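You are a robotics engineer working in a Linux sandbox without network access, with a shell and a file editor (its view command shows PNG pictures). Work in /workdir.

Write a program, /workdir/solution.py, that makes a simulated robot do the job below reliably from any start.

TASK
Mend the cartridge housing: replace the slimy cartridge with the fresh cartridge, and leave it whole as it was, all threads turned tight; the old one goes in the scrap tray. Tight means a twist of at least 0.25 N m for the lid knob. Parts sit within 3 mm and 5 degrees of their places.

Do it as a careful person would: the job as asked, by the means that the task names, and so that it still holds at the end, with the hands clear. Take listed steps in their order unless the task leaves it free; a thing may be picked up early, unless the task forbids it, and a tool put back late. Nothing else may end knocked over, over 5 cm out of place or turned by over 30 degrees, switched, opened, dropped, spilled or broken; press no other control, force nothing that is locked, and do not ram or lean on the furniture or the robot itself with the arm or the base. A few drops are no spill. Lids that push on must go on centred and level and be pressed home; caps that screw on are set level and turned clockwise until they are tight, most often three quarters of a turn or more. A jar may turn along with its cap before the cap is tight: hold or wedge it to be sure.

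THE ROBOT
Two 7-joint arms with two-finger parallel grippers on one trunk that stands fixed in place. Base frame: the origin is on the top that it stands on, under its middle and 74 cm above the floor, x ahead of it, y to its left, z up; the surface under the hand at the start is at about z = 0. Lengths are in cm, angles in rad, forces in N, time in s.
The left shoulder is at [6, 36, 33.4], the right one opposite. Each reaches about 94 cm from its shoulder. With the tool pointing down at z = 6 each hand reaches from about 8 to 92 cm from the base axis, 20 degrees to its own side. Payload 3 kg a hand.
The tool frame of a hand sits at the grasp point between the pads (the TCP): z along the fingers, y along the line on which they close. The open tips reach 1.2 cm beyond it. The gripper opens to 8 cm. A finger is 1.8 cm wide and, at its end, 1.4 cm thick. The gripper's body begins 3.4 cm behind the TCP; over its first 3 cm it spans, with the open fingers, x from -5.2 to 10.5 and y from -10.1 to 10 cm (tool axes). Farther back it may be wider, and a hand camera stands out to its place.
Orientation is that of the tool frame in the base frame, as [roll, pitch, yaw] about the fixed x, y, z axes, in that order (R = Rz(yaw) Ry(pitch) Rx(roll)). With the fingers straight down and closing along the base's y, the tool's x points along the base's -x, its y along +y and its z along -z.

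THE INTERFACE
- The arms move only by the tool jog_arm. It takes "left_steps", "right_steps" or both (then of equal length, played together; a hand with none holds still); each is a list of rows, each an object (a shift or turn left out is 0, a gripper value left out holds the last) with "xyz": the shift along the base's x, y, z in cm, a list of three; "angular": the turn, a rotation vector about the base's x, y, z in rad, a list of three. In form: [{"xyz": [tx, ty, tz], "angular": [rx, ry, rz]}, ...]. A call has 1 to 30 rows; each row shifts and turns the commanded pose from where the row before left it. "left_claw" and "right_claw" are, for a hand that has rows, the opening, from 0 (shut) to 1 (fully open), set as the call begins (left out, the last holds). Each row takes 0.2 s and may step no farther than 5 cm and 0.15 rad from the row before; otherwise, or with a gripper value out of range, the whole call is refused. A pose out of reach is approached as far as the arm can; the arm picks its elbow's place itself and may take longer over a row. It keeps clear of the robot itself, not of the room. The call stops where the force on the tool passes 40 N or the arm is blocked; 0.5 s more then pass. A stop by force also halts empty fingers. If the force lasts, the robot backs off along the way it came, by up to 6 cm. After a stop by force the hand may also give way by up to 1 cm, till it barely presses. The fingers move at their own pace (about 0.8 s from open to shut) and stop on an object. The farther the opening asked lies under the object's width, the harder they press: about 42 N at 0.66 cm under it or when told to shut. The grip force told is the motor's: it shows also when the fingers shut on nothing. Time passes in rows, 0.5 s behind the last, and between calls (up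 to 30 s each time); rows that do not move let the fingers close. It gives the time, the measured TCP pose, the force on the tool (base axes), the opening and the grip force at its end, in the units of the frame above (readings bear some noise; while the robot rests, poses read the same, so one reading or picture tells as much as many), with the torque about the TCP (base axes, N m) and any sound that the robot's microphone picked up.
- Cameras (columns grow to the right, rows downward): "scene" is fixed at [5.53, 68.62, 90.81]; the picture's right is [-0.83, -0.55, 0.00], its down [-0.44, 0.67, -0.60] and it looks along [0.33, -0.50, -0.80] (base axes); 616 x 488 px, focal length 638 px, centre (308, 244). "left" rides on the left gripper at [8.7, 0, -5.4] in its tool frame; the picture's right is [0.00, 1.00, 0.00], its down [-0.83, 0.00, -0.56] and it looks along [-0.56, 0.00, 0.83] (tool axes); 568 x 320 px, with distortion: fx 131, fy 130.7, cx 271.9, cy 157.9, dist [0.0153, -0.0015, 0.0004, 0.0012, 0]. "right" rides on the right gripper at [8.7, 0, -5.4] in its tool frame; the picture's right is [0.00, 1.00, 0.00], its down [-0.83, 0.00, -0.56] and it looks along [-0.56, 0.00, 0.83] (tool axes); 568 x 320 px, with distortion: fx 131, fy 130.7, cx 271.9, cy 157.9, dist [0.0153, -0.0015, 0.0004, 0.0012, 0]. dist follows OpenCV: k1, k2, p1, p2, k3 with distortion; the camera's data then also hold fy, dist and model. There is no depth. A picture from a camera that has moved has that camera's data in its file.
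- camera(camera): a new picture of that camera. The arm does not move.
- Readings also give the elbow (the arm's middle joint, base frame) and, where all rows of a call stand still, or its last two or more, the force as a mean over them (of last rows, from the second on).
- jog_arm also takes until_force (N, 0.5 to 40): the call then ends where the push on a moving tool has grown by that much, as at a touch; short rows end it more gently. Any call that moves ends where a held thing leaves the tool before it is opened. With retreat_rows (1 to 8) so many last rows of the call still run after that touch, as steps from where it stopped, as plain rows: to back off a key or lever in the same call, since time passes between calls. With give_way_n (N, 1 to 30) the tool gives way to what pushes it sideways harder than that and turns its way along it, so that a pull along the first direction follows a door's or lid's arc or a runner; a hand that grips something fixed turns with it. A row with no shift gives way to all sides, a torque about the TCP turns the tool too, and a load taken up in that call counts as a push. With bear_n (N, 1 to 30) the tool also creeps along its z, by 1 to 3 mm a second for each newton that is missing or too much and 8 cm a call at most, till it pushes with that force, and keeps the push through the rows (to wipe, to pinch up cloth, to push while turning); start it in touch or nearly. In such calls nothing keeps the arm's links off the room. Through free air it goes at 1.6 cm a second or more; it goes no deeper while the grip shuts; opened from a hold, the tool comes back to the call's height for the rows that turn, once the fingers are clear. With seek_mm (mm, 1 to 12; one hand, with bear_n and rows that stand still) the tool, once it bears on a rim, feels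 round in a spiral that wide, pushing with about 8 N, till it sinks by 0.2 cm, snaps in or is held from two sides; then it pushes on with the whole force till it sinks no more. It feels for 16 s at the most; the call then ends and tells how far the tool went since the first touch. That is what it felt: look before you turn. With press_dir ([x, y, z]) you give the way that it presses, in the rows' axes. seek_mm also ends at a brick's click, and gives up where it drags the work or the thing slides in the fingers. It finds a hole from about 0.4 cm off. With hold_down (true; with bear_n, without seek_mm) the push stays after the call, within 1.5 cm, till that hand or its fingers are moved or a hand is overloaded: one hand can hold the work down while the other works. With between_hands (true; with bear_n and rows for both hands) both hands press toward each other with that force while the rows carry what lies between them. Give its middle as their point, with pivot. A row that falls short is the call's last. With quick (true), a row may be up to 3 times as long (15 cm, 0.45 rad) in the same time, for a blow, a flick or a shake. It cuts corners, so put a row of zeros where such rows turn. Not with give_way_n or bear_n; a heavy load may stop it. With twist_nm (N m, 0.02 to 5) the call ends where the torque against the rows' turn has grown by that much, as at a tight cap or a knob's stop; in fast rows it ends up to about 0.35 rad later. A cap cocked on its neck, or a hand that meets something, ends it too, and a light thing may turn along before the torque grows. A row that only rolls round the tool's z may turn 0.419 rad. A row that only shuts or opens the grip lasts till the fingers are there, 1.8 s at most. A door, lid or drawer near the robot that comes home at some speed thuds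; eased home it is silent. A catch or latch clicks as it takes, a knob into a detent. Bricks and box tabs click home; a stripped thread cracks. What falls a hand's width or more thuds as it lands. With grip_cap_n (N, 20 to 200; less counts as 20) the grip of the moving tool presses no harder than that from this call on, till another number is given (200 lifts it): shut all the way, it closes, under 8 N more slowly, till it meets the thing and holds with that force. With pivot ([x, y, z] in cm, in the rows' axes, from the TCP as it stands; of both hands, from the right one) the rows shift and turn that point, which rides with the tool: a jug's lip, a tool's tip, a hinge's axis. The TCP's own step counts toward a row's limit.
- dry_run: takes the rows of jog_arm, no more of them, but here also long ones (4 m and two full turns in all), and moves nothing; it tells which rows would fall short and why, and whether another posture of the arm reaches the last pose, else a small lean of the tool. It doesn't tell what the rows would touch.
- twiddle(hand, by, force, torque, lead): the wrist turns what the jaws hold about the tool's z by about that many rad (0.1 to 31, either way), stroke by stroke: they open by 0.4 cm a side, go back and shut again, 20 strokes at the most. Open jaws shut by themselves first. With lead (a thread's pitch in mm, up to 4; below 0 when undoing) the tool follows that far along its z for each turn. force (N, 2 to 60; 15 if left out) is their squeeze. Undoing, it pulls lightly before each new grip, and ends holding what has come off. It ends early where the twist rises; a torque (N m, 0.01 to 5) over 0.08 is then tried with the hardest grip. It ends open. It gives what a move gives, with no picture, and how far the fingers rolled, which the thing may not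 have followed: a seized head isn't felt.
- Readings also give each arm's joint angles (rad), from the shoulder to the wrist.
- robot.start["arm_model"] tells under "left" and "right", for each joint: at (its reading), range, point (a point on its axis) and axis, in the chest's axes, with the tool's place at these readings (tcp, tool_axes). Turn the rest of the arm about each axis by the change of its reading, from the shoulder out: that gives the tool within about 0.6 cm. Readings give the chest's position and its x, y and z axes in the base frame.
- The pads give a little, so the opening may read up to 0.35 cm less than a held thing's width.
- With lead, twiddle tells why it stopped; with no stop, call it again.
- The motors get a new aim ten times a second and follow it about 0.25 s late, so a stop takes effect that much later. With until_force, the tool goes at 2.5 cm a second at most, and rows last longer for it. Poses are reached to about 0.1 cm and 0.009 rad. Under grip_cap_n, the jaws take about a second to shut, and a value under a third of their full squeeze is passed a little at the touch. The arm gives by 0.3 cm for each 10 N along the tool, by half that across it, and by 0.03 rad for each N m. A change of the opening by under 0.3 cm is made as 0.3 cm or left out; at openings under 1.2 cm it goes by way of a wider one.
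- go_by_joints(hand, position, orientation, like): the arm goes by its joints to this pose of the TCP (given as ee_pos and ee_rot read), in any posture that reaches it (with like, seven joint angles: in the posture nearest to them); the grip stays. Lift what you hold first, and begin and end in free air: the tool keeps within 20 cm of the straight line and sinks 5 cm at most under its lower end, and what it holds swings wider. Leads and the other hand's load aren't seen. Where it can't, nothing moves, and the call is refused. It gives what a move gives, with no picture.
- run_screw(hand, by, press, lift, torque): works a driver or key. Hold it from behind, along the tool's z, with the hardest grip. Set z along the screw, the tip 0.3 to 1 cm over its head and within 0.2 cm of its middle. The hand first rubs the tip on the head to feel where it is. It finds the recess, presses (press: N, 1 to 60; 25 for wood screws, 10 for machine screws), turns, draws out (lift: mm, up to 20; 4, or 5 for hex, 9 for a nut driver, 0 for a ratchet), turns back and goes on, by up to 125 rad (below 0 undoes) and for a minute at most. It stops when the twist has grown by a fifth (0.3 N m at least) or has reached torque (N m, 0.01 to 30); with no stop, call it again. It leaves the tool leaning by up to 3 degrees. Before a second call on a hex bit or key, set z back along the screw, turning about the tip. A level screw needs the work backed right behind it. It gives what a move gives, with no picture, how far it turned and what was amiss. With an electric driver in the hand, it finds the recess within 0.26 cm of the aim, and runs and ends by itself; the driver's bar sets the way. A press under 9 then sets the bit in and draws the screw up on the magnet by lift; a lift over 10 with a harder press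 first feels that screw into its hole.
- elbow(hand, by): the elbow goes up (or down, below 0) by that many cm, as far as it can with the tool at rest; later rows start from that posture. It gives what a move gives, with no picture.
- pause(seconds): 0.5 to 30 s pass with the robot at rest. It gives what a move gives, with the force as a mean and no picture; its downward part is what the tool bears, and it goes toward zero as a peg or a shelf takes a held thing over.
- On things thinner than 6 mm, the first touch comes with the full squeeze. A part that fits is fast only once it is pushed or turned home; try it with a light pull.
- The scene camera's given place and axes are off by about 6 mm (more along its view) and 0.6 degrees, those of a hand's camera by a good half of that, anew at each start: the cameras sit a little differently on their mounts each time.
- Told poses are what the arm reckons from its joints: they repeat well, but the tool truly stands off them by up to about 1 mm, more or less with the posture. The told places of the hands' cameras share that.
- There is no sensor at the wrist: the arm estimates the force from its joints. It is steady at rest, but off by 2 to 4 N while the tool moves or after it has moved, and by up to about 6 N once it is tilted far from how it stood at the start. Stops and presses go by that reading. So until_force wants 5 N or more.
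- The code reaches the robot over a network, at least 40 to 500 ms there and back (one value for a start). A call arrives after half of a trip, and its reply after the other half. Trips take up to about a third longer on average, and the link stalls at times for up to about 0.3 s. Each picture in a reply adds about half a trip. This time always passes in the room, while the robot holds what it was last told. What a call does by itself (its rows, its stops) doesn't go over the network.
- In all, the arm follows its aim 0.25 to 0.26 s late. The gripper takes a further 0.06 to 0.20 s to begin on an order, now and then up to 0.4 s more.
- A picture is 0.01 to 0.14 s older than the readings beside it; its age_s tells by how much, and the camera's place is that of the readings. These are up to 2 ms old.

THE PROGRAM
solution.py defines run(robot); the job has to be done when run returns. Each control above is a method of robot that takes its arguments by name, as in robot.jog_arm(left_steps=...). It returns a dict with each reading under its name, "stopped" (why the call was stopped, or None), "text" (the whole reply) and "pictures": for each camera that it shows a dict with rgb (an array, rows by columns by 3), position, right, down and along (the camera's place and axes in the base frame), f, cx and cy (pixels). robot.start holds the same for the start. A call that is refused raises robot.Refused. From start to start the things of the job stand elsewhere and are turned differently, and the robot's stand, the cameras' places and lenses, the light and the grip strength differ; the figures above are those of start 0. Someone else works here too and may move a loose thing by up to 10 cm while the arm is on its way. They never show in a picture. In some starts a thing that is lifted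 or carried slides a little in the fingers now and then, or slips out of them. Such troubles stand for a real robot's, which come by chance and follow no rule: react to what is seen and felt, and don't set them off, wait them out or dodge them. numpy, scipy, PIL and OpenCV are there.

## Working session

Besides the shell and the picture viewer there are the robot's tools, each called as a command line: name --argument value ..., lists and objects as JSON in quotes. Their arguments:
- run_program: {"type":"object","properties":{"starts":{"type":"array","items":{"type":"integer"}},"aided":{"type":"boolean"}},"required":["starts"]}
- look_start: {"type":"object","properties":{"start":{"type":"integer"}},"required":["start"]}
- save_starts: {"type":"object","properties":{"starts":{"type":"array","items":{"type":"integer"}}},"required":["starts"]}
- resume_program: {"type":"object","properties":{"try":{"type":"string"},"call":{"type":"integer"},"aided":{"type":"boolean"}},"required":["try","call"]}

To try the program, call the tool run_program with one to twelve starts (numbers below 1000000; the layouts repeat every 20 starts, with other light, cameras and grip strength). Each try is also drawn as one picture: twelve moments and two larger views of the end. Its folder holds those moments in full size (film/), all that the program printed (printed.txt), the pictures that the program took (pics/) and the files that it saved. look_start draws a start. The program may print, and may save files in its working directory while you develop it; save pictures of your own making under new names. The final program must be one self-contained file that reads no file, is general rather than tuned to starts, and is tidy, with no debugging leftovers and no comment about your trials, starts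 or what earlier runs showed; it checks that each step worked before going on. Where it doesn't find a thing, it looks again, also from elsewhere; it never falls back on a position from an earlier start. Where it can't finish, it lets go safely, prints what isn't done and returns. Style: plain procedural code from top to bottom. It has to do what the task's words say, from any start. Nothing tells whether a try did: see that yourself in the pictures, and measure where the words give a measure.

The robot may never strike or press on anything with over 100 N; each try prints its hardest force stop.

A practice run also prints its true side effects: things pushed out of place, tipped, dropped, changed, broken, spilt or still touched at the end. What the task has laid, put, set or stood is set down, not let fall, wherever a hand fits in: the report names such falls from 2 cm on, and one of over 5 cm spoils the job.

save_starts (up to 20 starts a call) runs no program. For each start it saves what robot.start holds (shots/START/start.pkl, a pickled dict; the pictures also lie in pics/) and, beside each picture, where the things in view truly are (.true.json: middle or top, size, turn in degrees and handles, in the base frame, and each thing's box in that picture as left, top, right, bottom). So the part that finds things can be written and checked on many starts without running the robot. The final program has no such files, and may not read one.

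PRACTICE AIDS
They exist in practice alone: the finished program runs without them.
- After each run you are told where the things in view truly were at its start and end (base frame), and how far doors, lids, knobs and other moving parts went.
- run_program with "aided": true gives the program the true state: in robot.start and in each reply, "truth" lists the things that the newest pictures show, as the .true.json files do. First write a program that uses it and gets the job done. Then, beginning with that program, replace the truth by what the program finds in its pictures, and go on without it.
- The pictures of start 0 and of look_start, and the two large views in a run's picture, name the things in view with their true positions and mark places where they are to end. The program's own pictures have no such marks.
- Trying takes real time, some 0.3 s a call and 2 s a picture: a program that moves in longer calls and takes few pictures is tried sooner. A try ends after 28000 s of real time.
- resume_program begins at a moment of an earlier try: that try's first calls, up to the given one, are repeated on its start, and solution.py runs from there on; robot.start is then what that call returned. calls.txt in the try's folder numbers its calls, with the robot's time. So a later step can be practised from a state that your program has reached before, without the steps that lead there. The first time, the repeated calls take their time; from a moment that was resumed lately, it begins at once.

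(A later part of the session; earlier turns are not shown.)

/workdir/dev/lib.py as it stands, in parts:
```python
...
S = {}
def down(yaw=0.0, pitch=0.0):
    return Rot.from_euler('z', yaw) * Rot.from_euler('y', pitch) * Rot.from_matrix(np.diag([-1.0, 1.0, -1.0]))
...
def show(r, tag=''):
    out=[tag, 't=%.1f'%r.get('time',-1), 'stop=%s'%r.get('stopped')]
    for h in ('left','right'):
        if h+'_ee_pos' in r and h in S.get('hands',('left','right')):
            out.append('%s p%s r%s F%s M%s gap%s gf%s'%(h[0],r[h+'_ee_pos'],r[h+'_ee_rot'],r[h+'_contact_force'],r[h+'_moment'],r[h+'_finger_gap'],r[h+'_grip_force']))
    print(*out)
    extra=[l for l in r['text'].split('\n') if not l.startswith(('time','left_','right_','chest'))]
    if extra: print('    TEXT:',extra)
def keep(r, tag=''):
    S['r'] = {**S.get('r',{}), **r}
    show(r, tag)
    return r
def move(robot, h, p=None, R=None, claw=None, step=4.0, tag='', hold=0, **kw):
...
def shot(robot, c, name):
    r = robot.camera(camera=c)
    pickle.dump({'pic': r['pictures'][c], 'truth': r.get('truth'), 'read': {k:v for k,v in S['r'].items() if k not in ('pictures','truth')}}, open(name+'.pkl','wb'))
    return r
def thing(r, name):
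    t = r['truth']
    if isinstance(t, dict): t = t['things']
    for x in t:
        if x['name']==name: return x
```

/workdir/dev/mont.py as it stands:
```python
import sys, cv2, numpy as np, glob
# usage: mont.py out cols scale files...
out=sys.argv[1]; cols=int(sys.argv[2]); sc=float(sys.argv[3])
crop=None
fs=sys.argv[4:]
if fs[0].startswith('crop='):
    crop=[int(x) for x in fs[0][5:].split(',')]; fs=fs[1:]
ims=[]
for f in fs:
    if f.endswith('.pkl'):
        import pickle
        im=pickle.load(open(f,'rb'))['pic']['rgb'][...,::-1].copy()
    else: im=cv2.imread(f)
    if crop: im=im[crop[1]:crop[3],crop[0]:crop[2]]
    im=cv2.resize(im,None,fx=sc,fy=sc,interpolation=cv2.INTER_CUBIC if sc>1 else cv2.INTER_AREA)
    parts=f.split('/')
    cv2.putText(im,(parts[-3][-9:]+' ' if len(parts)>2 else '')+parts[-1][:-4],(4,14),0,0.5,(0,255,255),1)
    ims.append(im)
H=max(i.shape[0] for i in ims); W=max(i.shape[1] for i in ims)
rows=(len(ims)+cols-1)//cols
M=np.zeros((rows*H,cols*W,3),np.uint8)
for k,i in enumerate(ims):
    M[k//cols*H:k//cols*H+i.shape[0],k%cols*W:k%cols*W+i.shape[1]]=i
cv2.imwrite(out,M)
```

View /workdir/pics/v.png

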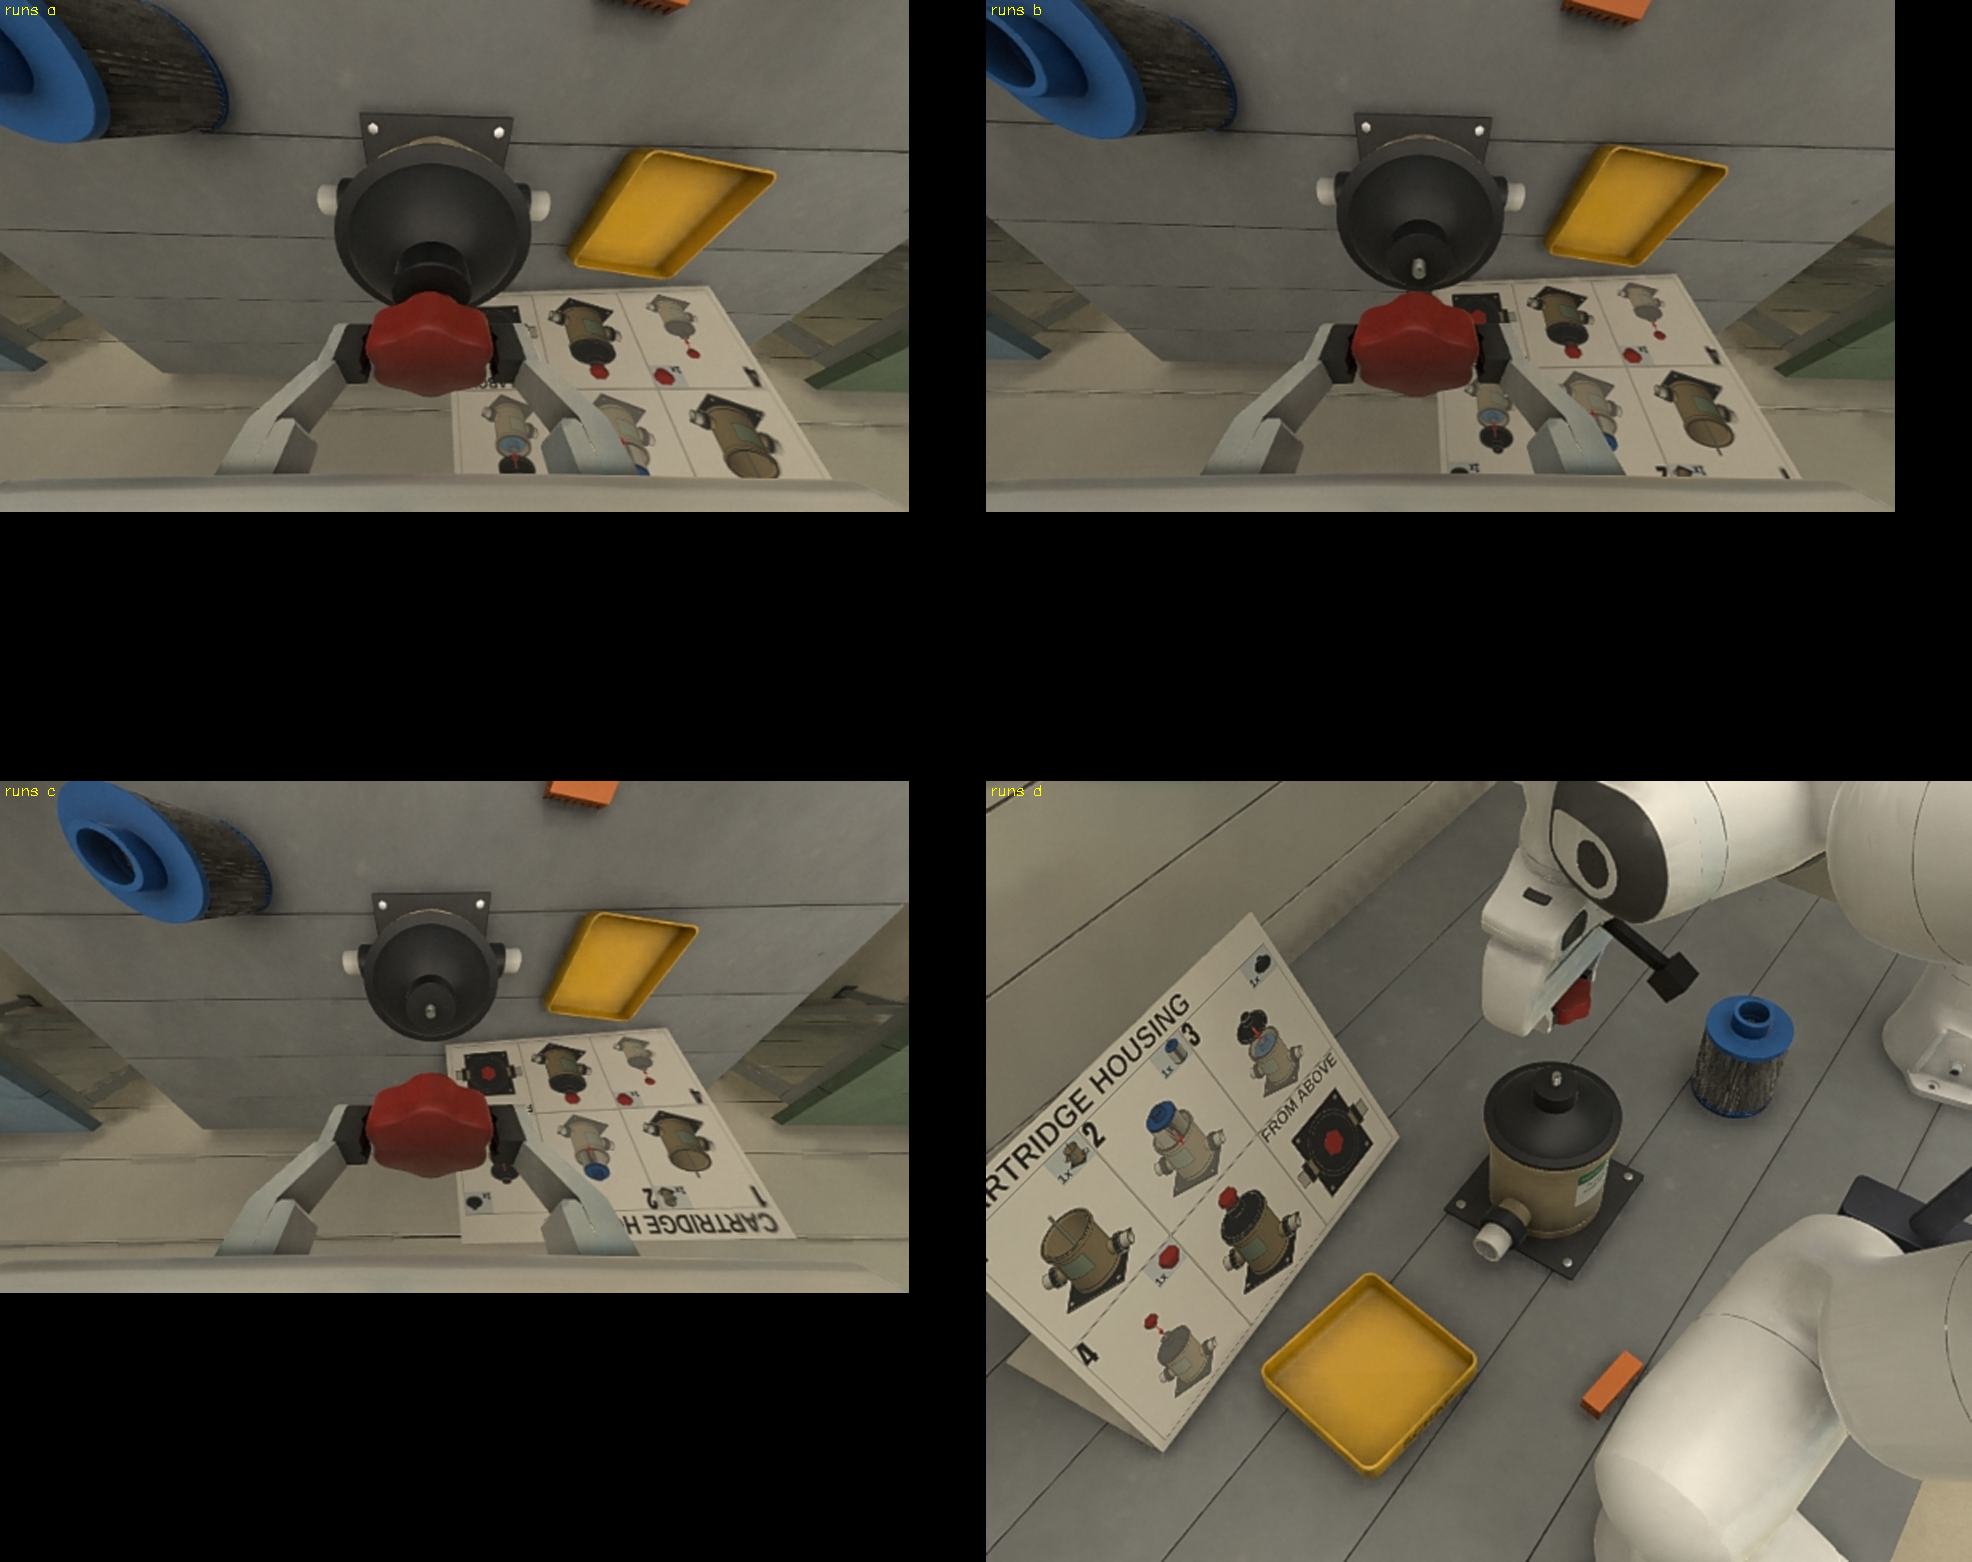

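```bash
cd /workdir; cat > dev/e3.py <<'EOF'
def run(robot):
    S['hands']=('left',)
    h='left'
    keep(robot.pause(seconds=0.5),'start')
    move(robot,h,[45,-8,30],down(0))
    move(robot,h,[45,-8,4],down(0))
    move(robot,h,[45,-8,1.5],down(0),step=0.2,until_force=6)
    r=shot(robot,h,'a'); print(thing(r,'lid knob'))
    move(robot,h,claw=1,hold=3)
    move(robot,h,[45,-8,8],down(0))
    r=shot(robot,h,'b'); print(thing(r,'lid knob'))
    move(robot,h,[45,-8,28],down(0))
    move(robot,h,[35,10,28],down(0))
    move(robot,h,[35,10,17.9],down(0),step=2)
    r=shot(robot,h,'c')
    move(robot,h,claw=0,hold=3,grip_cap_n=40)
    r=shot(robot,h,'d')
    move(robot,h,[35,10,21],step=0.3)
    r=shot(robot,h,'e'); print(thing(r,'housing lid'))
    move(robot,h,[35,10,29],step=1)
    r=shot(robot,h,'f'); print(r['truth'])
    r=shot(robot,'scene','g')
    move(robot,h,[58,-4,29])
    move(robot,h,[58,-4,7])
    move(robot,h,[58,-4,4],down(0),step=0.2,until_force=6)
    move(robot,h,claw=1,hold=3)
    move(robot,h,[58,-4,12])
    r=shot(robot,h,'h'); print(r['truth'])
    move(robot,h,[58,-4,28])
    move(robot,h,[35,10,28],down(0))
    r=shot(robot,h,'i'); print(r['truth'])
    move(robot,h,[35,10,20],down(0))
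    r=shot(robot,h,'j')
    move(robot,h,[43,10,22],down(0))
    r=shot(robot,h,'k')
    r=shot(robot,'scene','l'); print(r['truth'])
EOF
cat dev/lib.py dev/e3.py > solution.py
```

```text
(no output)
```

resume_program --try "runs/003_start0" --call 17 --aided true

```text
start 0: the program ran to its end; ended at 212 s after 39 calls; force stops 0; side effects: none; picture: runs/004_start0/film.png
truly, at the start (base frame, cm): fresh cartridge middle [24.7, -15.4, 6.3], turned 170.0 degrees; housing lid middle [35.0, 10.0, 15.6], turned -90.0 degrees; lid knob middle [35.0, 10.0, 19.9], turned -90.0 degrees; scrap top [37.7, 37.7, 0.4], turned -98.0 degrees; leaflet middle [60.5, 34.2, 13.3], turned -85.0 degrees; scrap tray middle [37.7, 37.7, 1.5], turned -98.0 degrees; housing tank middle [35.0, 10.0, 9.9], turned -90.0 degrees
truly, at the end (base frame, cm): fresh cartridge middle [24.7, -15.4, 6.3], turned 170.0 degrees; housing lid middle [35.0, 10.0, 15.6], turned -90.0 degrees; lid knob middle [45.0, -7.9, 1.4], turned -90.0 degrees; scrap top [37.7, 37.7, 0.4], turned -98.0 degrees; housing tank middle [35.0, 10.0, 9.9], turned -90.0 degrees
, 0.09, -0.22] gap8.0 gf0.1
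    TEXT: ['left hand out of reach, approached as far as the arm can: row 1 (row 1: the arm would meet the other arm; short by 3.6 cm and 0.0 rad)', "left joints allow a turn about the tool's z of: [0.349, -0.698]"]
move t=209.6 stop=None l p[43.79, -5.79, 27.46] r[-3.138, -0.002, -3.14] F[1.5, 0.0, -0.4] M[-0.07, 0.09, -0.2] gap8.0 gf0.0
    TEXT: ['left hand out of reach, approached as far as the arm can: row 1 (row 1: the arm would meet the other arm; short by 3.6 cm and 0.0 rad)', "left joints allow a turn about the tool's z of: [0.349, -0.698]"]
[{'name': 'fresh cartridge', 'centre': [24.7, -15.4, 6.3], 'size': [9.6, 9.6, 12.5], 'yaw': 170.0, 'tilt': 0, 'foot_top_z': [0.0, 12.5]}, {'name': 'housing lid', 'centre': [35.0, 10.0, 15.6], 'size': [13.6, 13.6, 5.8], 'yaw': -90.0, 'tilt': 0, 'foot_top_z': [12.7, 18.5]}, {'name': 'lid knob', 'centre': [45.0, -7.9, 1.4], 'size': [5.1, 4.4, 2.8], 'yaw': -90.0, 'tilt': 0, 'foot_top_z': [0.0, 2.8]}, {'name': 'scrap', 'top': [37.7, 37.7, 0.4], 'size': [14.4, 14.4], 'yaw': -98.0}, {'name': 'housing tank', 'centre': [35.0, 10.0, 9.9], 'size': [23.6, 16.0, 19.7], 'yaw': -90.0, 'tilt': 0, 'foot_top_z': [0.0, 19.7]}]
move t=210.6 stop=None l p[43.79, -5.79, 27.46] r[-3.138, -0.002, -3.14] F[1.5, 0.0, -0.5] M[-0.06, 0.09, -0.22] gap8.0 gf0.0
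    TEXT: ['left hand out of reach, approached as far as the arm can: row 1 (row 1: the arm would meet the other arm; short by 3.9 cm and 0.0 rad)', "left joints allow a turn about the tool's z of: [0.349, -0.698]"]
move t=211.6 stop=None l p[43.79, -5.79, 27.46] r[-3.138, -0.002, -3.14] F[1.5, 0.0, -0.5] M[-0.05, 0.09, -0.2] gap8.0 gf0.0
    TEXT: ['left hand out of reach, approached as far as the arm can: row 1 (row 1: the arm would meet the other arm; short by 3.3 cm and 0.0 rad)', "left joints allow a turn about the tool's z of: [0.349, -0.698]"]
[{'name': 'fresh cartridge', 'centre': [24.7, -15.4, 6.3], 'size': [9.6, 9.6, 12.5], 'yaw': 170.0, 'tilt': 0, 'foot_top_z': [0.0, 12.5]}, {'name': 'housing lid', 'centre': [35.0, 10.0, 15.6], 'size': [13.6, 13.6, 5.8], 'yaw': -90.0, 'tilt': 0, 'foot_top_z': [12.7, 18.5]}, {'name': 'lid knob', 'centre': [45.0, -7.9, 1.4], 'size': [5.1, 4.4, 2.8], 'yaw': -90.0, 'tilt': 0, 'foot_top_z': [0.0, 2.8]}, {'name': 'scrap', 'top': [37.7, 37.7, 0.4], 'size': [14.4, 14.4], 'yaw': -98.0}, {'name': 'housing tank', 'centre': [35.0, 10.0, 9.9], 'size': [23.6, 16.0, 19.7], 'yaw': -90.0, 'tilt': 0, 'foot_top_z': [0.0, 19.7]}]
```

```bash
cd /workdir; cat runs/004_start0/calls.txt | tail -40;  grep -v "^\[" runs/004_start0/printed.txt | cut -c1-260 | head -40
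```

```text
17 148.1 s jog_arm
18 149.3 s pause
19 150.5 s jog_arm
20 152.7 s jog_arm
21 155.4 s jog_arm
22 155.5 s camera
23 157.4 s jog_arm
24 158.4 s jog_arm
25 158.6 s camera
26 161.4 s jog_arm
27 162.2 s jog_arm
28 163.1 s jog_arm
29 163.2 s camera
30 165.4 s jog_arm
31 165.5 s camera
32 169.5 s jog_arm
33 170.3 s jog_arm
34 171.1 s jog_arm
35 171.2 s camera
36 172.1 s jog_arm
37 172.2 s camera
38 172.3 s camera
39 173.3 s jog_arm
40 174.1 s jog_arm
41 180.7 s jog_arm
42 187.3 s jog_arm
43 193.9 s jog_arm
44 200.6 s jog_arm
45 204.8 s jog_arm
46 207.0 s jog_arm
47 207.8 s jog_arm
48 207.9 s camera
49 208.8 s jog_arm
50 209.6 s jog_arm
51 209.8 s camera
52 210.6 s jog_arm
53 210.7 s camera
54 211.6 s jog_arm
55 211.7 s camera
56 211.8 s camera
start t=149.3 stop=None l p[35.03, 10.12, 29.9] r[3.138, 0.002, 3.139] F[0.5, -0.6, 0.2] M[-0.16, -0.1, -0.21] gap5.02 gf19.9
move t=150.5 stop=None l p[38.95, 3.01, 30.01] r[3.138, 0.002, 3.139] F[1.4, 1.4, 0.7] M[-0.29, 0.08, -0.28] gap5.02 gf20.7
    TEXT: ['left hand out of reach, approached as far as the arm can: row 3 (row 3: the arm would meet the other arm; short by 2.3 cm and 0.0 rad)', "left joints allow a turn about the tool's z of: [4.363, -1.92]"]
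move t=152.7 stop=None l p[45.02, -7.95, 3.97] r[-3.14, -0.005, 3.138] F[1.0, 0.2, -0.4] M[-0.04, 0.21, -0.13] gap5.02 gf20.5
    TEXT: ["left joints allow a turn about the tool's z of: [5.236, -1.92]"]
move t=155.4 stop=stopped in row 10 (left hand): the force on the tool changed by as much as was asked; the commanded pose now lies on the row's line, as far along as the tool got l p[45.04, -7.94, 2.39] r[-3.14, -0.005, -3.136] F[1.0, 0.3, 0.9] M[-0.09, 0.11,
    TEXT: ["left joints allow a turn about the tool's z of: [5.236, -1.92]", "stopped in row 10 (left hand): the force on the tool changed by as much as was asked; the commanded pose now lies on the row's line, as far along as the tool got"]
{'name': 'lid knob', 'centre': [45.0, -7.9, 1.4], 'size': [5.1, 4.4, 2.8], 'yaw': -90.0, 'tilt': 1, 'foot_top_z': [0.0, 2.9]}
move t=157.4 stop=None l p[44.95, -7.98, 2.4] r[-3.141, -0.005, -3.136] F[0.8, 0.3, 0.7] M[-0.06, 0.07, -0.11] gap8.0 gf0.1
    TEXT: ["left joints allow a turn about the tool's z of: [5.236, -1.92]"]
move t=158.4 stop=None l p[44.99, -7.99, 7.99] r[3.14, 0.007, 3.138] F[2.3, -0.7, 0.1] M[0.04, 0.21, -0.06] gap8.0 gf0.0
    TEXT: ["left joints allow a turn about the tool's z of: [5.236, -1.92]"]
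{'name': 'lid knob', 'centre': [45.0, -7.9, 1.4], 'size': [5.1, 4.4, 2.8], 'yaw': -90.0, 'tilt': 0, 'foot_top_z': [0.0, 2.8]}
move t=161.4 stop=None l p[45.04, -7.99, 27.96] r[-3.136, 0.002, -3.136] F[0.7, 0.0, 0.3] M[0.13, 0.07, -0.09] gap8.0 gf0.0
    TEXT: ["left joints allow a turn about the tool's z of: [1.047, -1.222]"]
move t=162.2 stop=None l p[44.49, -6.97, 27.93] r[-3.135, 0.002, -3.138] F[1.9, 0.1, 0.6] M[-0.03, 0.01, -0.07] gap8.0 gf0.0
    TEXT: ['left hand out of reach, approached as far as the arm can: row 1 (row 1: the arm would meet the other arm; short by 2.3 cm and 0.0 rad)', "left joints allow a turn about the tool's z of: [0.349, -1.222]"]
move t=163.1 stop=None l p[44.49, -6.99, 27.92] r[-3.136, 0.0, -3.138] F[2.0, 0.1, 0.5] M[-0.01, 0.03, -0.06] gap8.0 gf0.0
    TEXT: ['left hand out of reach, approached as far as the arm can: row 1 (row 1: the arm would meet the other arm; short by 2.0 cm and 0.0 rad)', "left joints allow a turn about the tool's z of: [0.349, -1.222]"]
move t=165.4 stop=None l p[44.49, -6.99, 27.92] r[-3.136, 0.0, -3.138] F[1.9, 0.1, 0.5] M[-0.02, 0.03, -0.07] gap0.0 gf21.8
    TEXT: ["left joints allow a turn about the tool's z of: [0.349, -1.222]"]
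move t=169.5 stop=None l p[43.78, -5.79, 27.47] r[-3.138, -0.002, -3.14] F[1.5, 0.0, -0.4] M[-0.07, 0.08, -0.2] gap0.0 gf22.5
    TEXT: ['left hand out of reach, approached as far as the arm can: row 6 (row 6: the arm would meet the other arm; short by 0.3 cm and 0.0 rad)', "left joints allow a turn about the tool's z of: [0.349, -0.698]"]
move t=170.3 stop=None l p[43.79, -5.79, 27.47] r[-3.138, -0.002, -3.14] F[1.5, 0.0, -0.5] M[-0.04, 0.09, -0.2] gap0.0 gf22.6
    TEXT: ['left hand out of reach, approached as far as the arm can: row 1 (row 1: the arm would meet the other arm; short by 0.3 cm and 0.0 rad)', "left joints allow a turn about the tool's z of: [0.349, -0.698]"]
move t=171.1 stop=None l p[43.78, -5.79, 27.47] r[-3.138, -0.002, -3.14] F[1.5, 0.0, -0.5] M[-0.06, 0.08, -0.2] gap0.0 gf22.5
    TEXT: ['left hand out of reach, approached as far as the arm can: row 1 (row 1: the arm would meet the other arm; short by 0.3 cm and 0.0 rad)', "left joints allow a turn about the tool's z of: [0.349, -0.698]"]
{'name': 'housing lid', 'centre': [35.0, 10.0, 15.6], 'size': [13.6, 13.6, 5.8], 'yaw': -90.0, 'tilt': 0, 'foot_top_z': [12.7, 18.5]}
move t=172.1 stop=None l p[43.78, -5.79, 27.47] r[-3.138, -0.002, -3.14] F[1.6, 0.0, -0.4] M[-0.05, 0.09, -0.21] gap0.0 gf22.3
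    TEXT: ['left hand out of reach, approached as far as the arm can: row 1 (row 1: the arm would meet the other arm; short by 1.0 cm and 0.0 rad)', "left joints allow a turn about the tool's z of: [0.349, -0.698]"]
move t=173.3 stop=None l p[43.78, -5.79, 27.47] r[-3.138, -0.002, -3.14] F[1.5, 0.0, -0.4] M[-0.06, 0.09, -0.21] gap0.0 gf22.0
    TEXT: ['left hand out of reach, approached as far as the arm can: row 1 (row 1: the arm would meet the other arm; short by 3.6 cm and 0.0 rad)', "left joints allow a turn about the tool's z of: [0.349, -0.698]"]
move t=174.1 stop=None l p[43.79, -5.79, 27.47] r[-3.138, -0.002, -3.14] F[1.5, 0.0, -0.5] M[-0.07, 0.09, -0.2] gap0.0 gf22.2
    TEXT: ['left hand out of reach, approached as far as the arm can: row 1 (row 1: the arm would meet the other arm; short by 3.6 cm and 0.0 rad)', "left joints allow a turn about the tool's z of: [0.349, -0.698]"]
move t=180.7 stop=None l p[43.78, -5.79, 27.47] r[-3.138, -0.002, -3.14] F[1.5, 0.0, -0.4] M[-0.06, 0.08, -0.21] gap0.0 gf22.2
    TEXT: ["left joints allow a turn about the tool's z of: [0.349, -0.698]"]
move t=187.3 stop=None l p[43.78, -5.79, 27.47] r[-3.138, -0.002, -3.14] F[1.5, 0.0, -0.4] M[-0.06, 0.08, -0.24] gap0.0 gf22.0
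    TEXT: ["left joints allow a turn about the tool's z of: [0.349, -0.698]"]
move t=193.9 stop=None l p[43.78, -5.79, 27.47] r[-3.138, -0.002, -3.14] F[1.6, 0.0, -0.4] M[-0.06, 0.11, -0.22] gap0.0 gf22.0
    TEXT: ["left joints allow a turn about the tool's z of: [0.349, -0.698]"]
```

```bash
cd /workdir; sed -i "s/if not l.startswith(('time','left_','right_','chest'))/if not l.startswith(('time','left_','right_','chest','left joints','right joints','stopped'))/" dev/lib.py
sed -i "s/    move(robot,h,\[45,-8,30\],down(0))/    move(robot,'right',[30,-55,45],down(0))\n    move(robot,h,[45,-8,30],down(0))/; s/; print(r\['truth'\])/; print([t for t in r['truth'] if 'slimy' in t['name'] or 'housing lid'==t['name']])/" dev/e3.py; cat dev/lib.py dev/e3.py > solution.py
```

```text
(no output)
```

resume_program --try "runs/003_start0" --call 17 --aided true

```text
start 0: the program ran to its end; ended at 193 s after 34 calls; force stops 0; side effects: none; picture: runs/005_start0/film.png
truly, at the start (base frame, cm): fresh cartridge middle [24.7, -15.4, 6.3], turned 170.0 degrees; housing lid middle [35.0, 10.0, 15.6], turned -90.0 degrees; lid knob middle [35.0, 10.0, 19.9], turned -90.0 degrees; scrap top [37.7, 37.7, 0.4], turned -98.0 degrees; leaflet middle [60.5, 34.2, 13.3], turned -85.0 degrees; scrap tray middle [37.7, 37.7, 1.5], turned -98.0 degrees; housing tank middle [35.0, 10.0, 9.9], turned -90.0 degrees
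truly, at the end (base frame, cm): fresh cartridge middle [24.7, -15.4, 6.3], turned 170.0 degrees; housing lid middle [57.9, -4.0, 2.9], turned -90.0 degrees; lid knob middle [45.1, -7.9, 1.4], turned -90.0 degrees; slimy cartridge middle [35.0, 10.0, 8.3], turned -90.0 degrees; scrap top [37.7, 37.7, 0.4], turned -98.0 degrees; housing tank middle [35.0, 10.0, 9.9], turned -90.0 degrees; leaflet middle [60.5, 34.2, 13.3], turned -85.0 degrees; scrap tray middle [37.7, 37.7, 1.5], turned -98.0 degrees; spacer comb middle [18.0, 26.0, 1.0], turned -99.0 degrees
op_z': [15.7, 21.5]}
move t=176.5 stop=None l p[34.94, 10.03, 29.03] r[3.138, 0.001, 3.141] F[0.4, 0.1, -0.4] M[-0.05, -0.1, -0.3] gap4.37 gf42.7
[{'name': 'housing lid', 'centre': [34.9, 10.0, 26.7], 'size': [13.6, 13.6, 5.8], 'yaw': -90.0, 'tilt': 0, 'foot_top_z': [23.8, 29.6]}, {'name': 'slimy cartridge', 'centre': [35.0, 10.0, 8.3], 'size': [9.6, 9.6, 12.5], 'yaw': -90.0, 'tilt': 0, 'foot_top_z': [2.0, 14.5]}]
move t=178.8 stop=None l p[58.07, -3.99, 29.01] r[3.136, 0.0, 3.141] F[-0.1, 0.0, -0.5] M[-0.13, -0.06, -0.15] gap4.37 gf42.4
move t=180.7 stop=None l p[57.97, -3.93, 7.01] r[3.138, 0.003, -3.142] F[-1.0, 0.8, -0.4] M[-0.13, -0.09, -0.2] gap4.37 gf42.7
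move t=183.7 stop=stopped in row 12 (left hand): the force on the tool changed by as much as was asked; the commanded pose now lies on the row's line, as far along as the tool got l p[58.0, -4.0, 5.26] r[3.138, 0.003, -3.142] F[1.1, 0.4, 1.0] M[0.0, -0.07, -0.18] gap4.37 gf42.1
move t=185.5 stop=None l p[57.99, -4.0, 5.25] r[3.138, 0.003, -3.142] F[1.3, 0.2, 0.6] M[0.01, -0.02, -0.15] gap7.97 gf0.0
move t=186.5 stop=None l p[57.91, -3.93, 11.94] r[3.138, -0.004, -3.14] F[-0.4, -0.4, -0.3] M[0.06, -0.23, -0.19] gap7.97 gf0.0
[{'name': 'housing lid', 'centre': [57.9, -4.0, 2.9], 'size': [13.6, 13.6, 5.8], 'yaw': -90.0, 'tilt': 0, 'foot_top_z': [0.0, 5.8]}, {'name': 'slimy cartridge', 'centre': [35.0, 10.0, 8.3], 'size': [9.6, 9.6, 12.5], 'yaw': -90.0, 'tilt': 0, 'foot_top_z': [2.0, 14.5]}]
move t=188.3 stop=None l p[58.04, -3.95, 28.06] r[3.138, -0.005, -3.14] F[0.0, 0.2, 0.5] M[-0.3, -0.09, -0.22] gap7.97 gf0.1
move t=190.3 stop=None l p[35.0, 9.99, 27.92] r[-3.14, 0.004, -3.142] F[0.5, 0.2, 0.6] M[-0.05, 0.04, -0.28] gap7.97 gf0.2
[{'name': 'housing lid', 'centre': [57.9, -4.0, 2.9], 'size': [13.6, 13.6, 5.8], 'yaw': -90.0, 'tilt': 0, 'foot_top_z': [0.0, 5.8]}, {'name': 'slimy cartridge', 'centre': [35.0, 10.0, 8.3], 'size': [9.6, 9.6, 12.5], 'yaw': -90.0, 'tilt': 0, 'foot_top_z': [2.0, 14.5]}]
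move t=191.5 stop=None l p[34.99, 9.89, 20.13] r[-3.142, 0.0, 3.141] F[1.1, 0.2, 0.3] M[0.01, 0.04, -0.22] gap7.97 gf0.1
move t=192.8 stop=None l p[43.08, 10.05, 21.9] r[3.14, -0.002, 3.141] F[0.8, -0.5, 1.2] M[0.05, -0.02, -0.2] gap7.97 gf0.1
[{'name': 'housing lid', 'centre': [57.9, -4.0, 2.9], 'size': [13.6, 13.6, 5.8], 'yaw': -90.0, 'tilt': 0, 'foot_top_z': [0.0, 5.8]}, {'name': 'slimy cartridge', 'centre': [35.0, 10.0, 8.3], 'size': [9.6, 9.6, 12.5], 'yaw': -90.0, 'tilt': 0, 'foot_top_z': [2.0, 14.5]}]
```

```bash
cd /workdir; python3 dev/mont.py pics/v.png 3 1.15 runs/005_start0/[abcdefhijk].pkl; python3 dev/mont.py pics/v2.png 2 1.5 runs/005_start0/[gl].pkl; tail -20 runs/005_start0/calls.txt; grep -v "^\[" runs/005_start0/printed.txt | cut -c1-200 | sed -n 10,20p
```

```text
32 171.0 s camera
33 173.9 s jog_arm
34 174.0 s camera
35 176.5 s jog_arm
36 176.6 s camera
37 176.8 s camera
38 178.8 s jog_arm
39 180.7 s jog_arm
40 183.7 s jog_arm
41 185.5 s jog_arm
42 186.5 s jog_arm
43 186.6 s camera
44 188.3 s jog_arm
45 190.3 s jog_arm
46 190.4 s camera
47 191.5 s jog_arm
48 191.6 s camera
49 192.8 s jog_arm
50 193.0 s camera
51 193.1 s camera
move t=165.1 stop=None l p[44.93, -8.08, 27.96] r[-3.14, -0.004, 3.14] F[0.7, -0.3, 0.4] M[-0.1, 0.09, -0.06] gap8.0 gf0.2
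move t=166.9 stop=None l p[34.95, 10.05, 28.05] r[-3.14, 0.007, 3.14] F[0.6, -1.1, -1.4] M[0.15, -0.12, -0.15] gap8.0 gf0.0
move t=168.8 stop=None l p[35.05, 9.97, 17.9] r[3.136, 0.0, 3.141] F[0.9, 0.3, 0.3] M[-0.31, 0.02, -0.18] gap8.0 gf0.2
move t=170.9 stop=None l p[35.06, 9.97, 17.92] r[3.138, 0.001, 3.141] F[-0.8, 1.4, 4.4] M[-0.53, 0.24, -0.29] gap4.37 gf41.8
move t=173.9 stop=None l p[34.96, 9.92, 20.95] r[3.138, 0.001, 3.141] F[1.1, 0.4, -0.7] M[-0.03, -0.05, -0.21] gap4.37 gf41.7
{'name': 'housing lid', 'centre': [34.9, 9.9, 18.6], 'size': [13.6, 13.6, 5.8], 'yaw': -90.0, 'tilt': 0, 'foot_top_z': [15.7, 21.5]}
move t=176.5 stop=None l p[34.94, 10.03, 29.03] r[3.138, 0.001, 3.141] F[0.4, 0.1, -0.4] M[-0.05, -0.1, -0.3] gap4.37 gf42.7
move t=178.8 stop=None l p[58.07, -3.99, 29.01] r[3.136, 0.0, 3.141] F[-0.1, 0.0, -0.5] M[-0.13, -0.06, -0.15] gap4.37 gf42.4
move t=180.7 stop=None l p[57.97, -3.93, 7.01] r[3.138, 0.003, -3.142] F[-1.0, 0.8, -0.4] M[-0.13, -0.09, -0.2] gap4.37 gf42.7
move t=183.7 stop=stopped in row 12 (left hand): the force on the tool changed by as much as was asked; the commanded pose now lies on the row's line, as far along as the tool got l p[58.0, -4.0, 5.26
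move t=185.5 stop=None l p[57.99, -4.0, 5.25] r[3.138, 0.003, -3.142] F[1.3, 0.2, 0.6] M[0.01, -0.02, -0.15] gap7.97 gf0.0
```

View /workdir/pics/v.png

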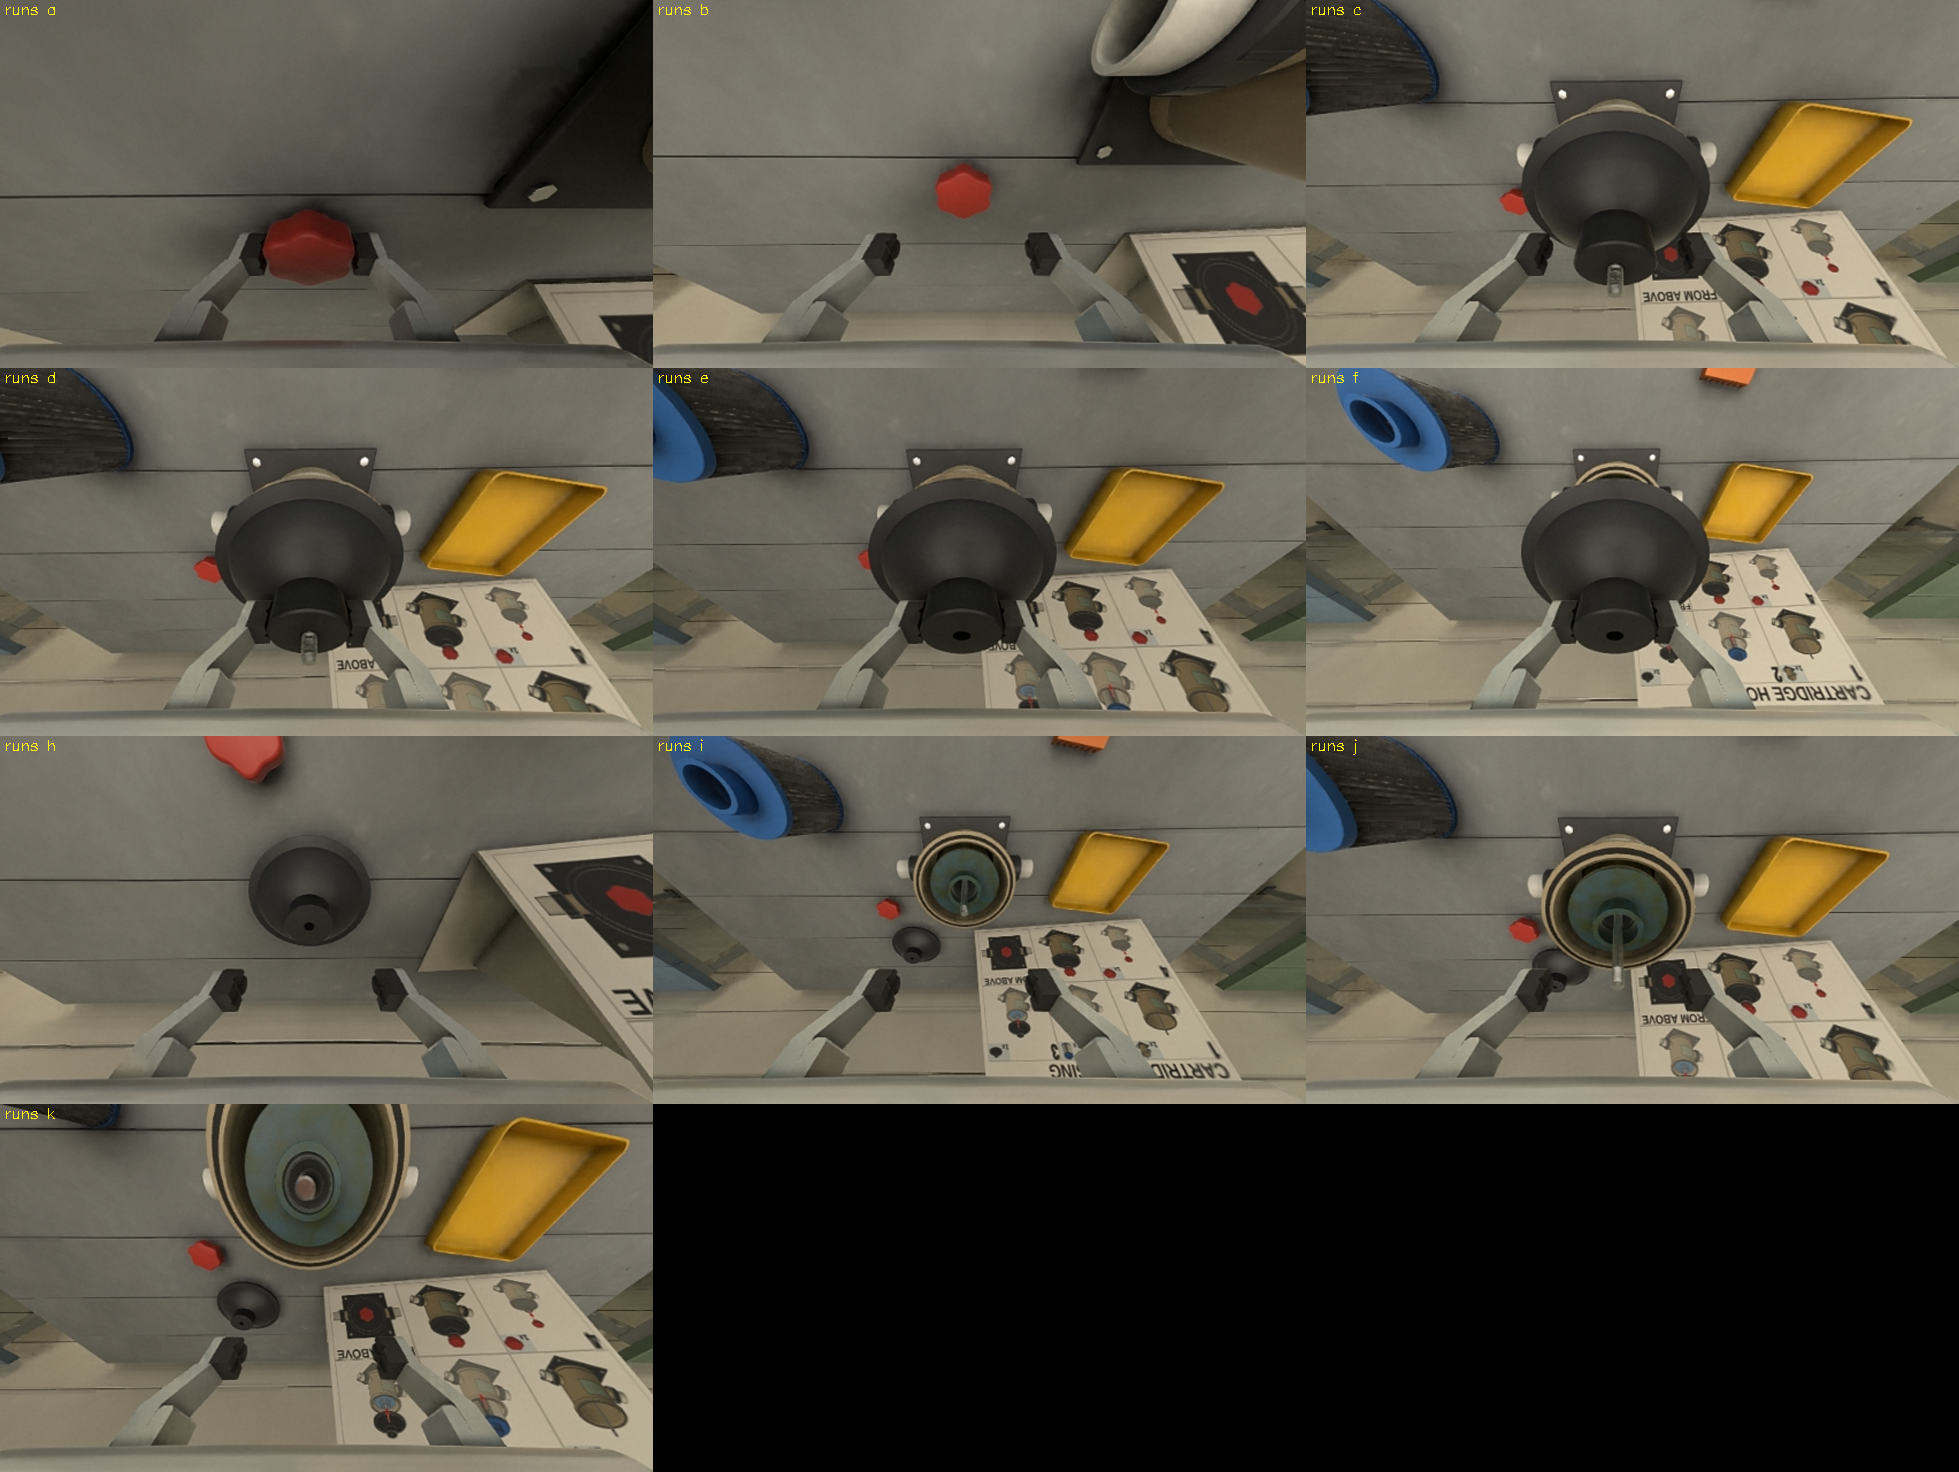

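View /workdir/pics/v2.png

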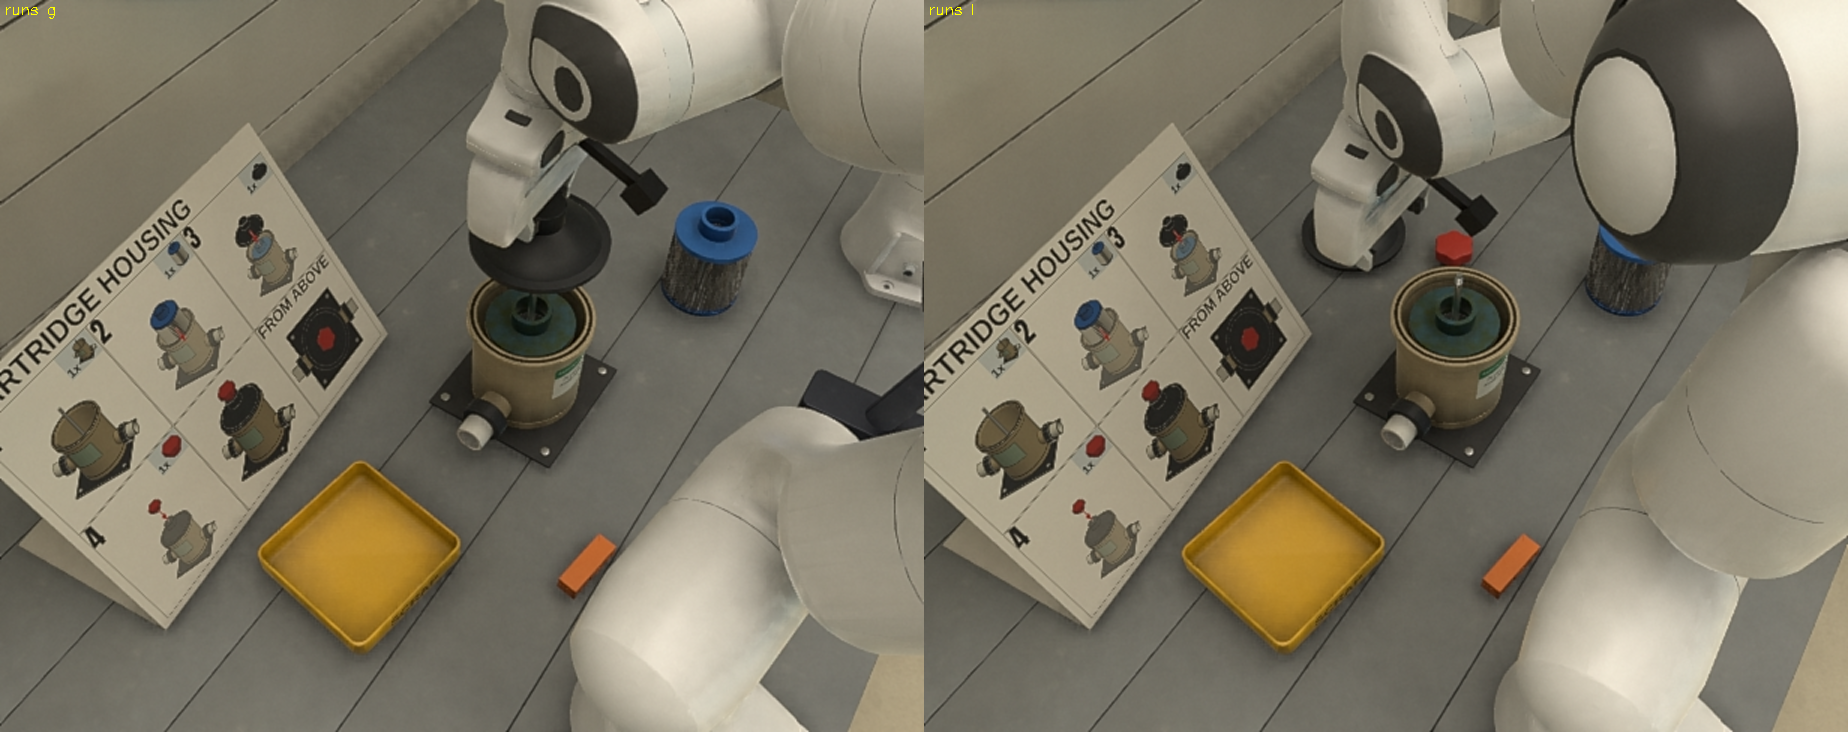

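```bash
cd /workdir; cat > dev/e4.py <<'EOF'
def run(robot):
    S['hands']=('left',)
    h='left'
    keep(robot.pause(seconds=0.5),'start')
    res=[]
    for d in (0,1.5,2,2.5,3,3.5,4.5,6,-1.5,-2,-2.5,-3,-3.5,-4.5):
        move(robot,h,[35+d,10,17.5],down(0),step=2)
        r=move(robot,h,[35+d,10,14.9],down(0),step=0.2,until_force=5)
        res.append((d,r['left_ee_pos'],bool(r['stopped']),r['left_contact_force']))
        move(robot,h,[35+d,10,17.5],down(0),step=2)
    for x in res: print('RES',x)
EOF
cat dev/lib.py dev/e4.py > solution.py
```

```text
(no output)
```

resume_program --try "runs/005_start0" --call 45 --aided true

```text
start 0: the program ran to its end; ended at 260 s after 43 calls; force stops 0; side effects: none; picture: runs/006_start0/film.png
truly, at the start (base frame, cm): fresh cartridge middle [24.7, -15.4, 6.3], turned 170.0 degrees; housing lid middle [35.0, 10.0, 15.6], turned -90.0 degrees; lid knob middle [35.0, 10.0, 19.9], turned -90.0 degrees; scrap top [37.7, 37.7, 0.4], turned -98.0 degrees; leaflet middle [60.5, 34.2, 13.3], turned -85.0 degrees; scrap tray middle [37.7, 37.7, 1.5], turned -98.0 degrees; housing tank middle [35.0, 10.0, 9.9], turned -90.0 degrees
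truly, at the end (base frame, cm): fresh cartridge middle [24.7, -15.4, 6.3], turned 170.0 degrees; housing lid middle [57.9, -4.0, 2.9], turned -90.0 degrees; lid knob middle [45.1, -7.9, 1.4], turned -90.0 degrees; slimy cartridge middle [35.0, 10.0, 8.3], turned -90.0 degrees; scrap top [37.7, 37.7, 0.4], turned -98.0 degrees; housing tank middle [35.0, 10.0, 9.9], turned -90.0 degrees; spacer comb middle [18.0, 26.0, 1.0], turned -99.0 degrees; scrap tray middle [37.7, 37.7, 1.5], turned -98.0 degrees; leaflet middle [60.5, 34.2, 13.3], turned -85.0 degrees
7 gf0.1
move t=244.4 stop=None l p[32.53, 10.02, 17.5] r[-3.136, 0.003, 3.14] F[0.5, 0.7, 0.0] M[-0.18, 0.08, -0.16] gap7.97 gf0.0
move t=245.2 stop=None l p[31.92, 10.04, 17.47] r[3.138, -0.004, 3.14] F[2.5, 0.4, -0.4] M[-0.04, 0.21, -0.28] gap7.97 gf0.1
move t=248.5 stop=stopped in row 13 (left hand): the force on the tool changed by as much as was asked; the commanded pose now lies on the row's line, as far along as the tool got l p[32.11, 9.99, 15.22] r[-3.136, 0.004, 3.14] F[0.4, -0.4, 0.4] M[0.07, 0.0, 0.02] gap7.97 gf0.0
move t=249.6 stop=None l p[31.94, 10.0, 17.44] r[3.14, -0.003, -3.133] F[0.4, -0.1, 0.5] M[0.07, 0.01, -0.27] gap7.97 gf0.0
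move t=250.4 stop=None l p[31.58, 10.04, 17.57] r[3.14, -0.003, 3.141] F[1.0, 0.1, 0.6] M[-0.12, 0.03, -0.1] gap7.97 gf0.0
move t=253.9 stop=stopped in row 14 (left hand): the force on the tool changed by as much as was asked; the commanded pose now lies on the row's line, as far along as the tool got l p[31.44, 10.0, 15.2] r[-3.138, 0.002, -3.141] F[0.3, 0.4, 0.1] M[-0.06, -0.24, 0.04] gap7.97 gf0.1
move t=254.9 stop=None l p[31.49, 10.07, 17.47] r[3.14, -0.004, 3.133] F[0.9, -0.8, -1.1] M[-0.04, 0.04, -0.09] gap7.97 gf0.1
move t=255.7 stop=None l p[30.51, 9.95, 17.58] r[-3.14, 0.007, -3.136] F[0.7, 0.2, -0.1] M[-0.07, -0.03, -0.08] gap7.97 gf0.0
move t=259.2 stop=stopped in row 14 (left hand): the force on the tool changed by as much as was asked; the commanded pose now lies on the row's line, as far along as the tool got l p[30.49, 9.96, 15.2] r[3.136, 0.002, 3.138] F[0.1, 1.0, -0.2] M[-0.12, 0.0, -0.14] gap7.97 gf0.0
move t=260.2 stop=None l p[30.5, 9.98, 17.52] r[-3.14, -0.003, -3.136] F[0.3, 0.6, -0.1] M[-0.06, 0.09, 0.01] gap7.97 gf0.0
RES (0, [34.97, 10.04, 16.28], True, [-0.4, 0.4, 5.0])
RES (1.5, [36.41, 9.99, 16.28], True, [0.2, 0.6, 2.2])
RES (2, [37.15, 10.04, 15.8], True, [-0.2, 0.2, 0.3])
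RES (2.5, [37.47, 10.0, 14.81], False, [1.2, 1.0, -0.4])
RES (3, [37.96, 10.0, 14.82], False, [1.8, -0.4, 1.1])
RES (3.5, [38.55, 9.95, 14.87], False, [0.6, -0.4, -0.5])
RES (4.5, [39.51, 9.96, 14.89], False, [2.1, 0.6, -0.1])
RES (6, [41.04, 9.96, 14.86], False, [1.0, -0.2, 0.5])
RES (-1.5, [33.57, 9.98, 16.31], True, [0.8, -0.7, 1.0])
RES (-2, [33.02, 10.03, 16.11], True, [0.7, 0.3, -0.8])
RES (-2.5, [32.58, 9.95, 14.88], False, [-0.1, 0.7, 0.6])
RES (-3, [32.11, 9.99, 15.22], True, [0.4, -0.4, 0.4])
RES (-3.5, [31.44, 10.0, 15.2], True, [0.3, 0.4, 0.1])
RES (-4.5, [30.49, 9.96, 15.2], True, [0.1, 1.0, -0.2])
```

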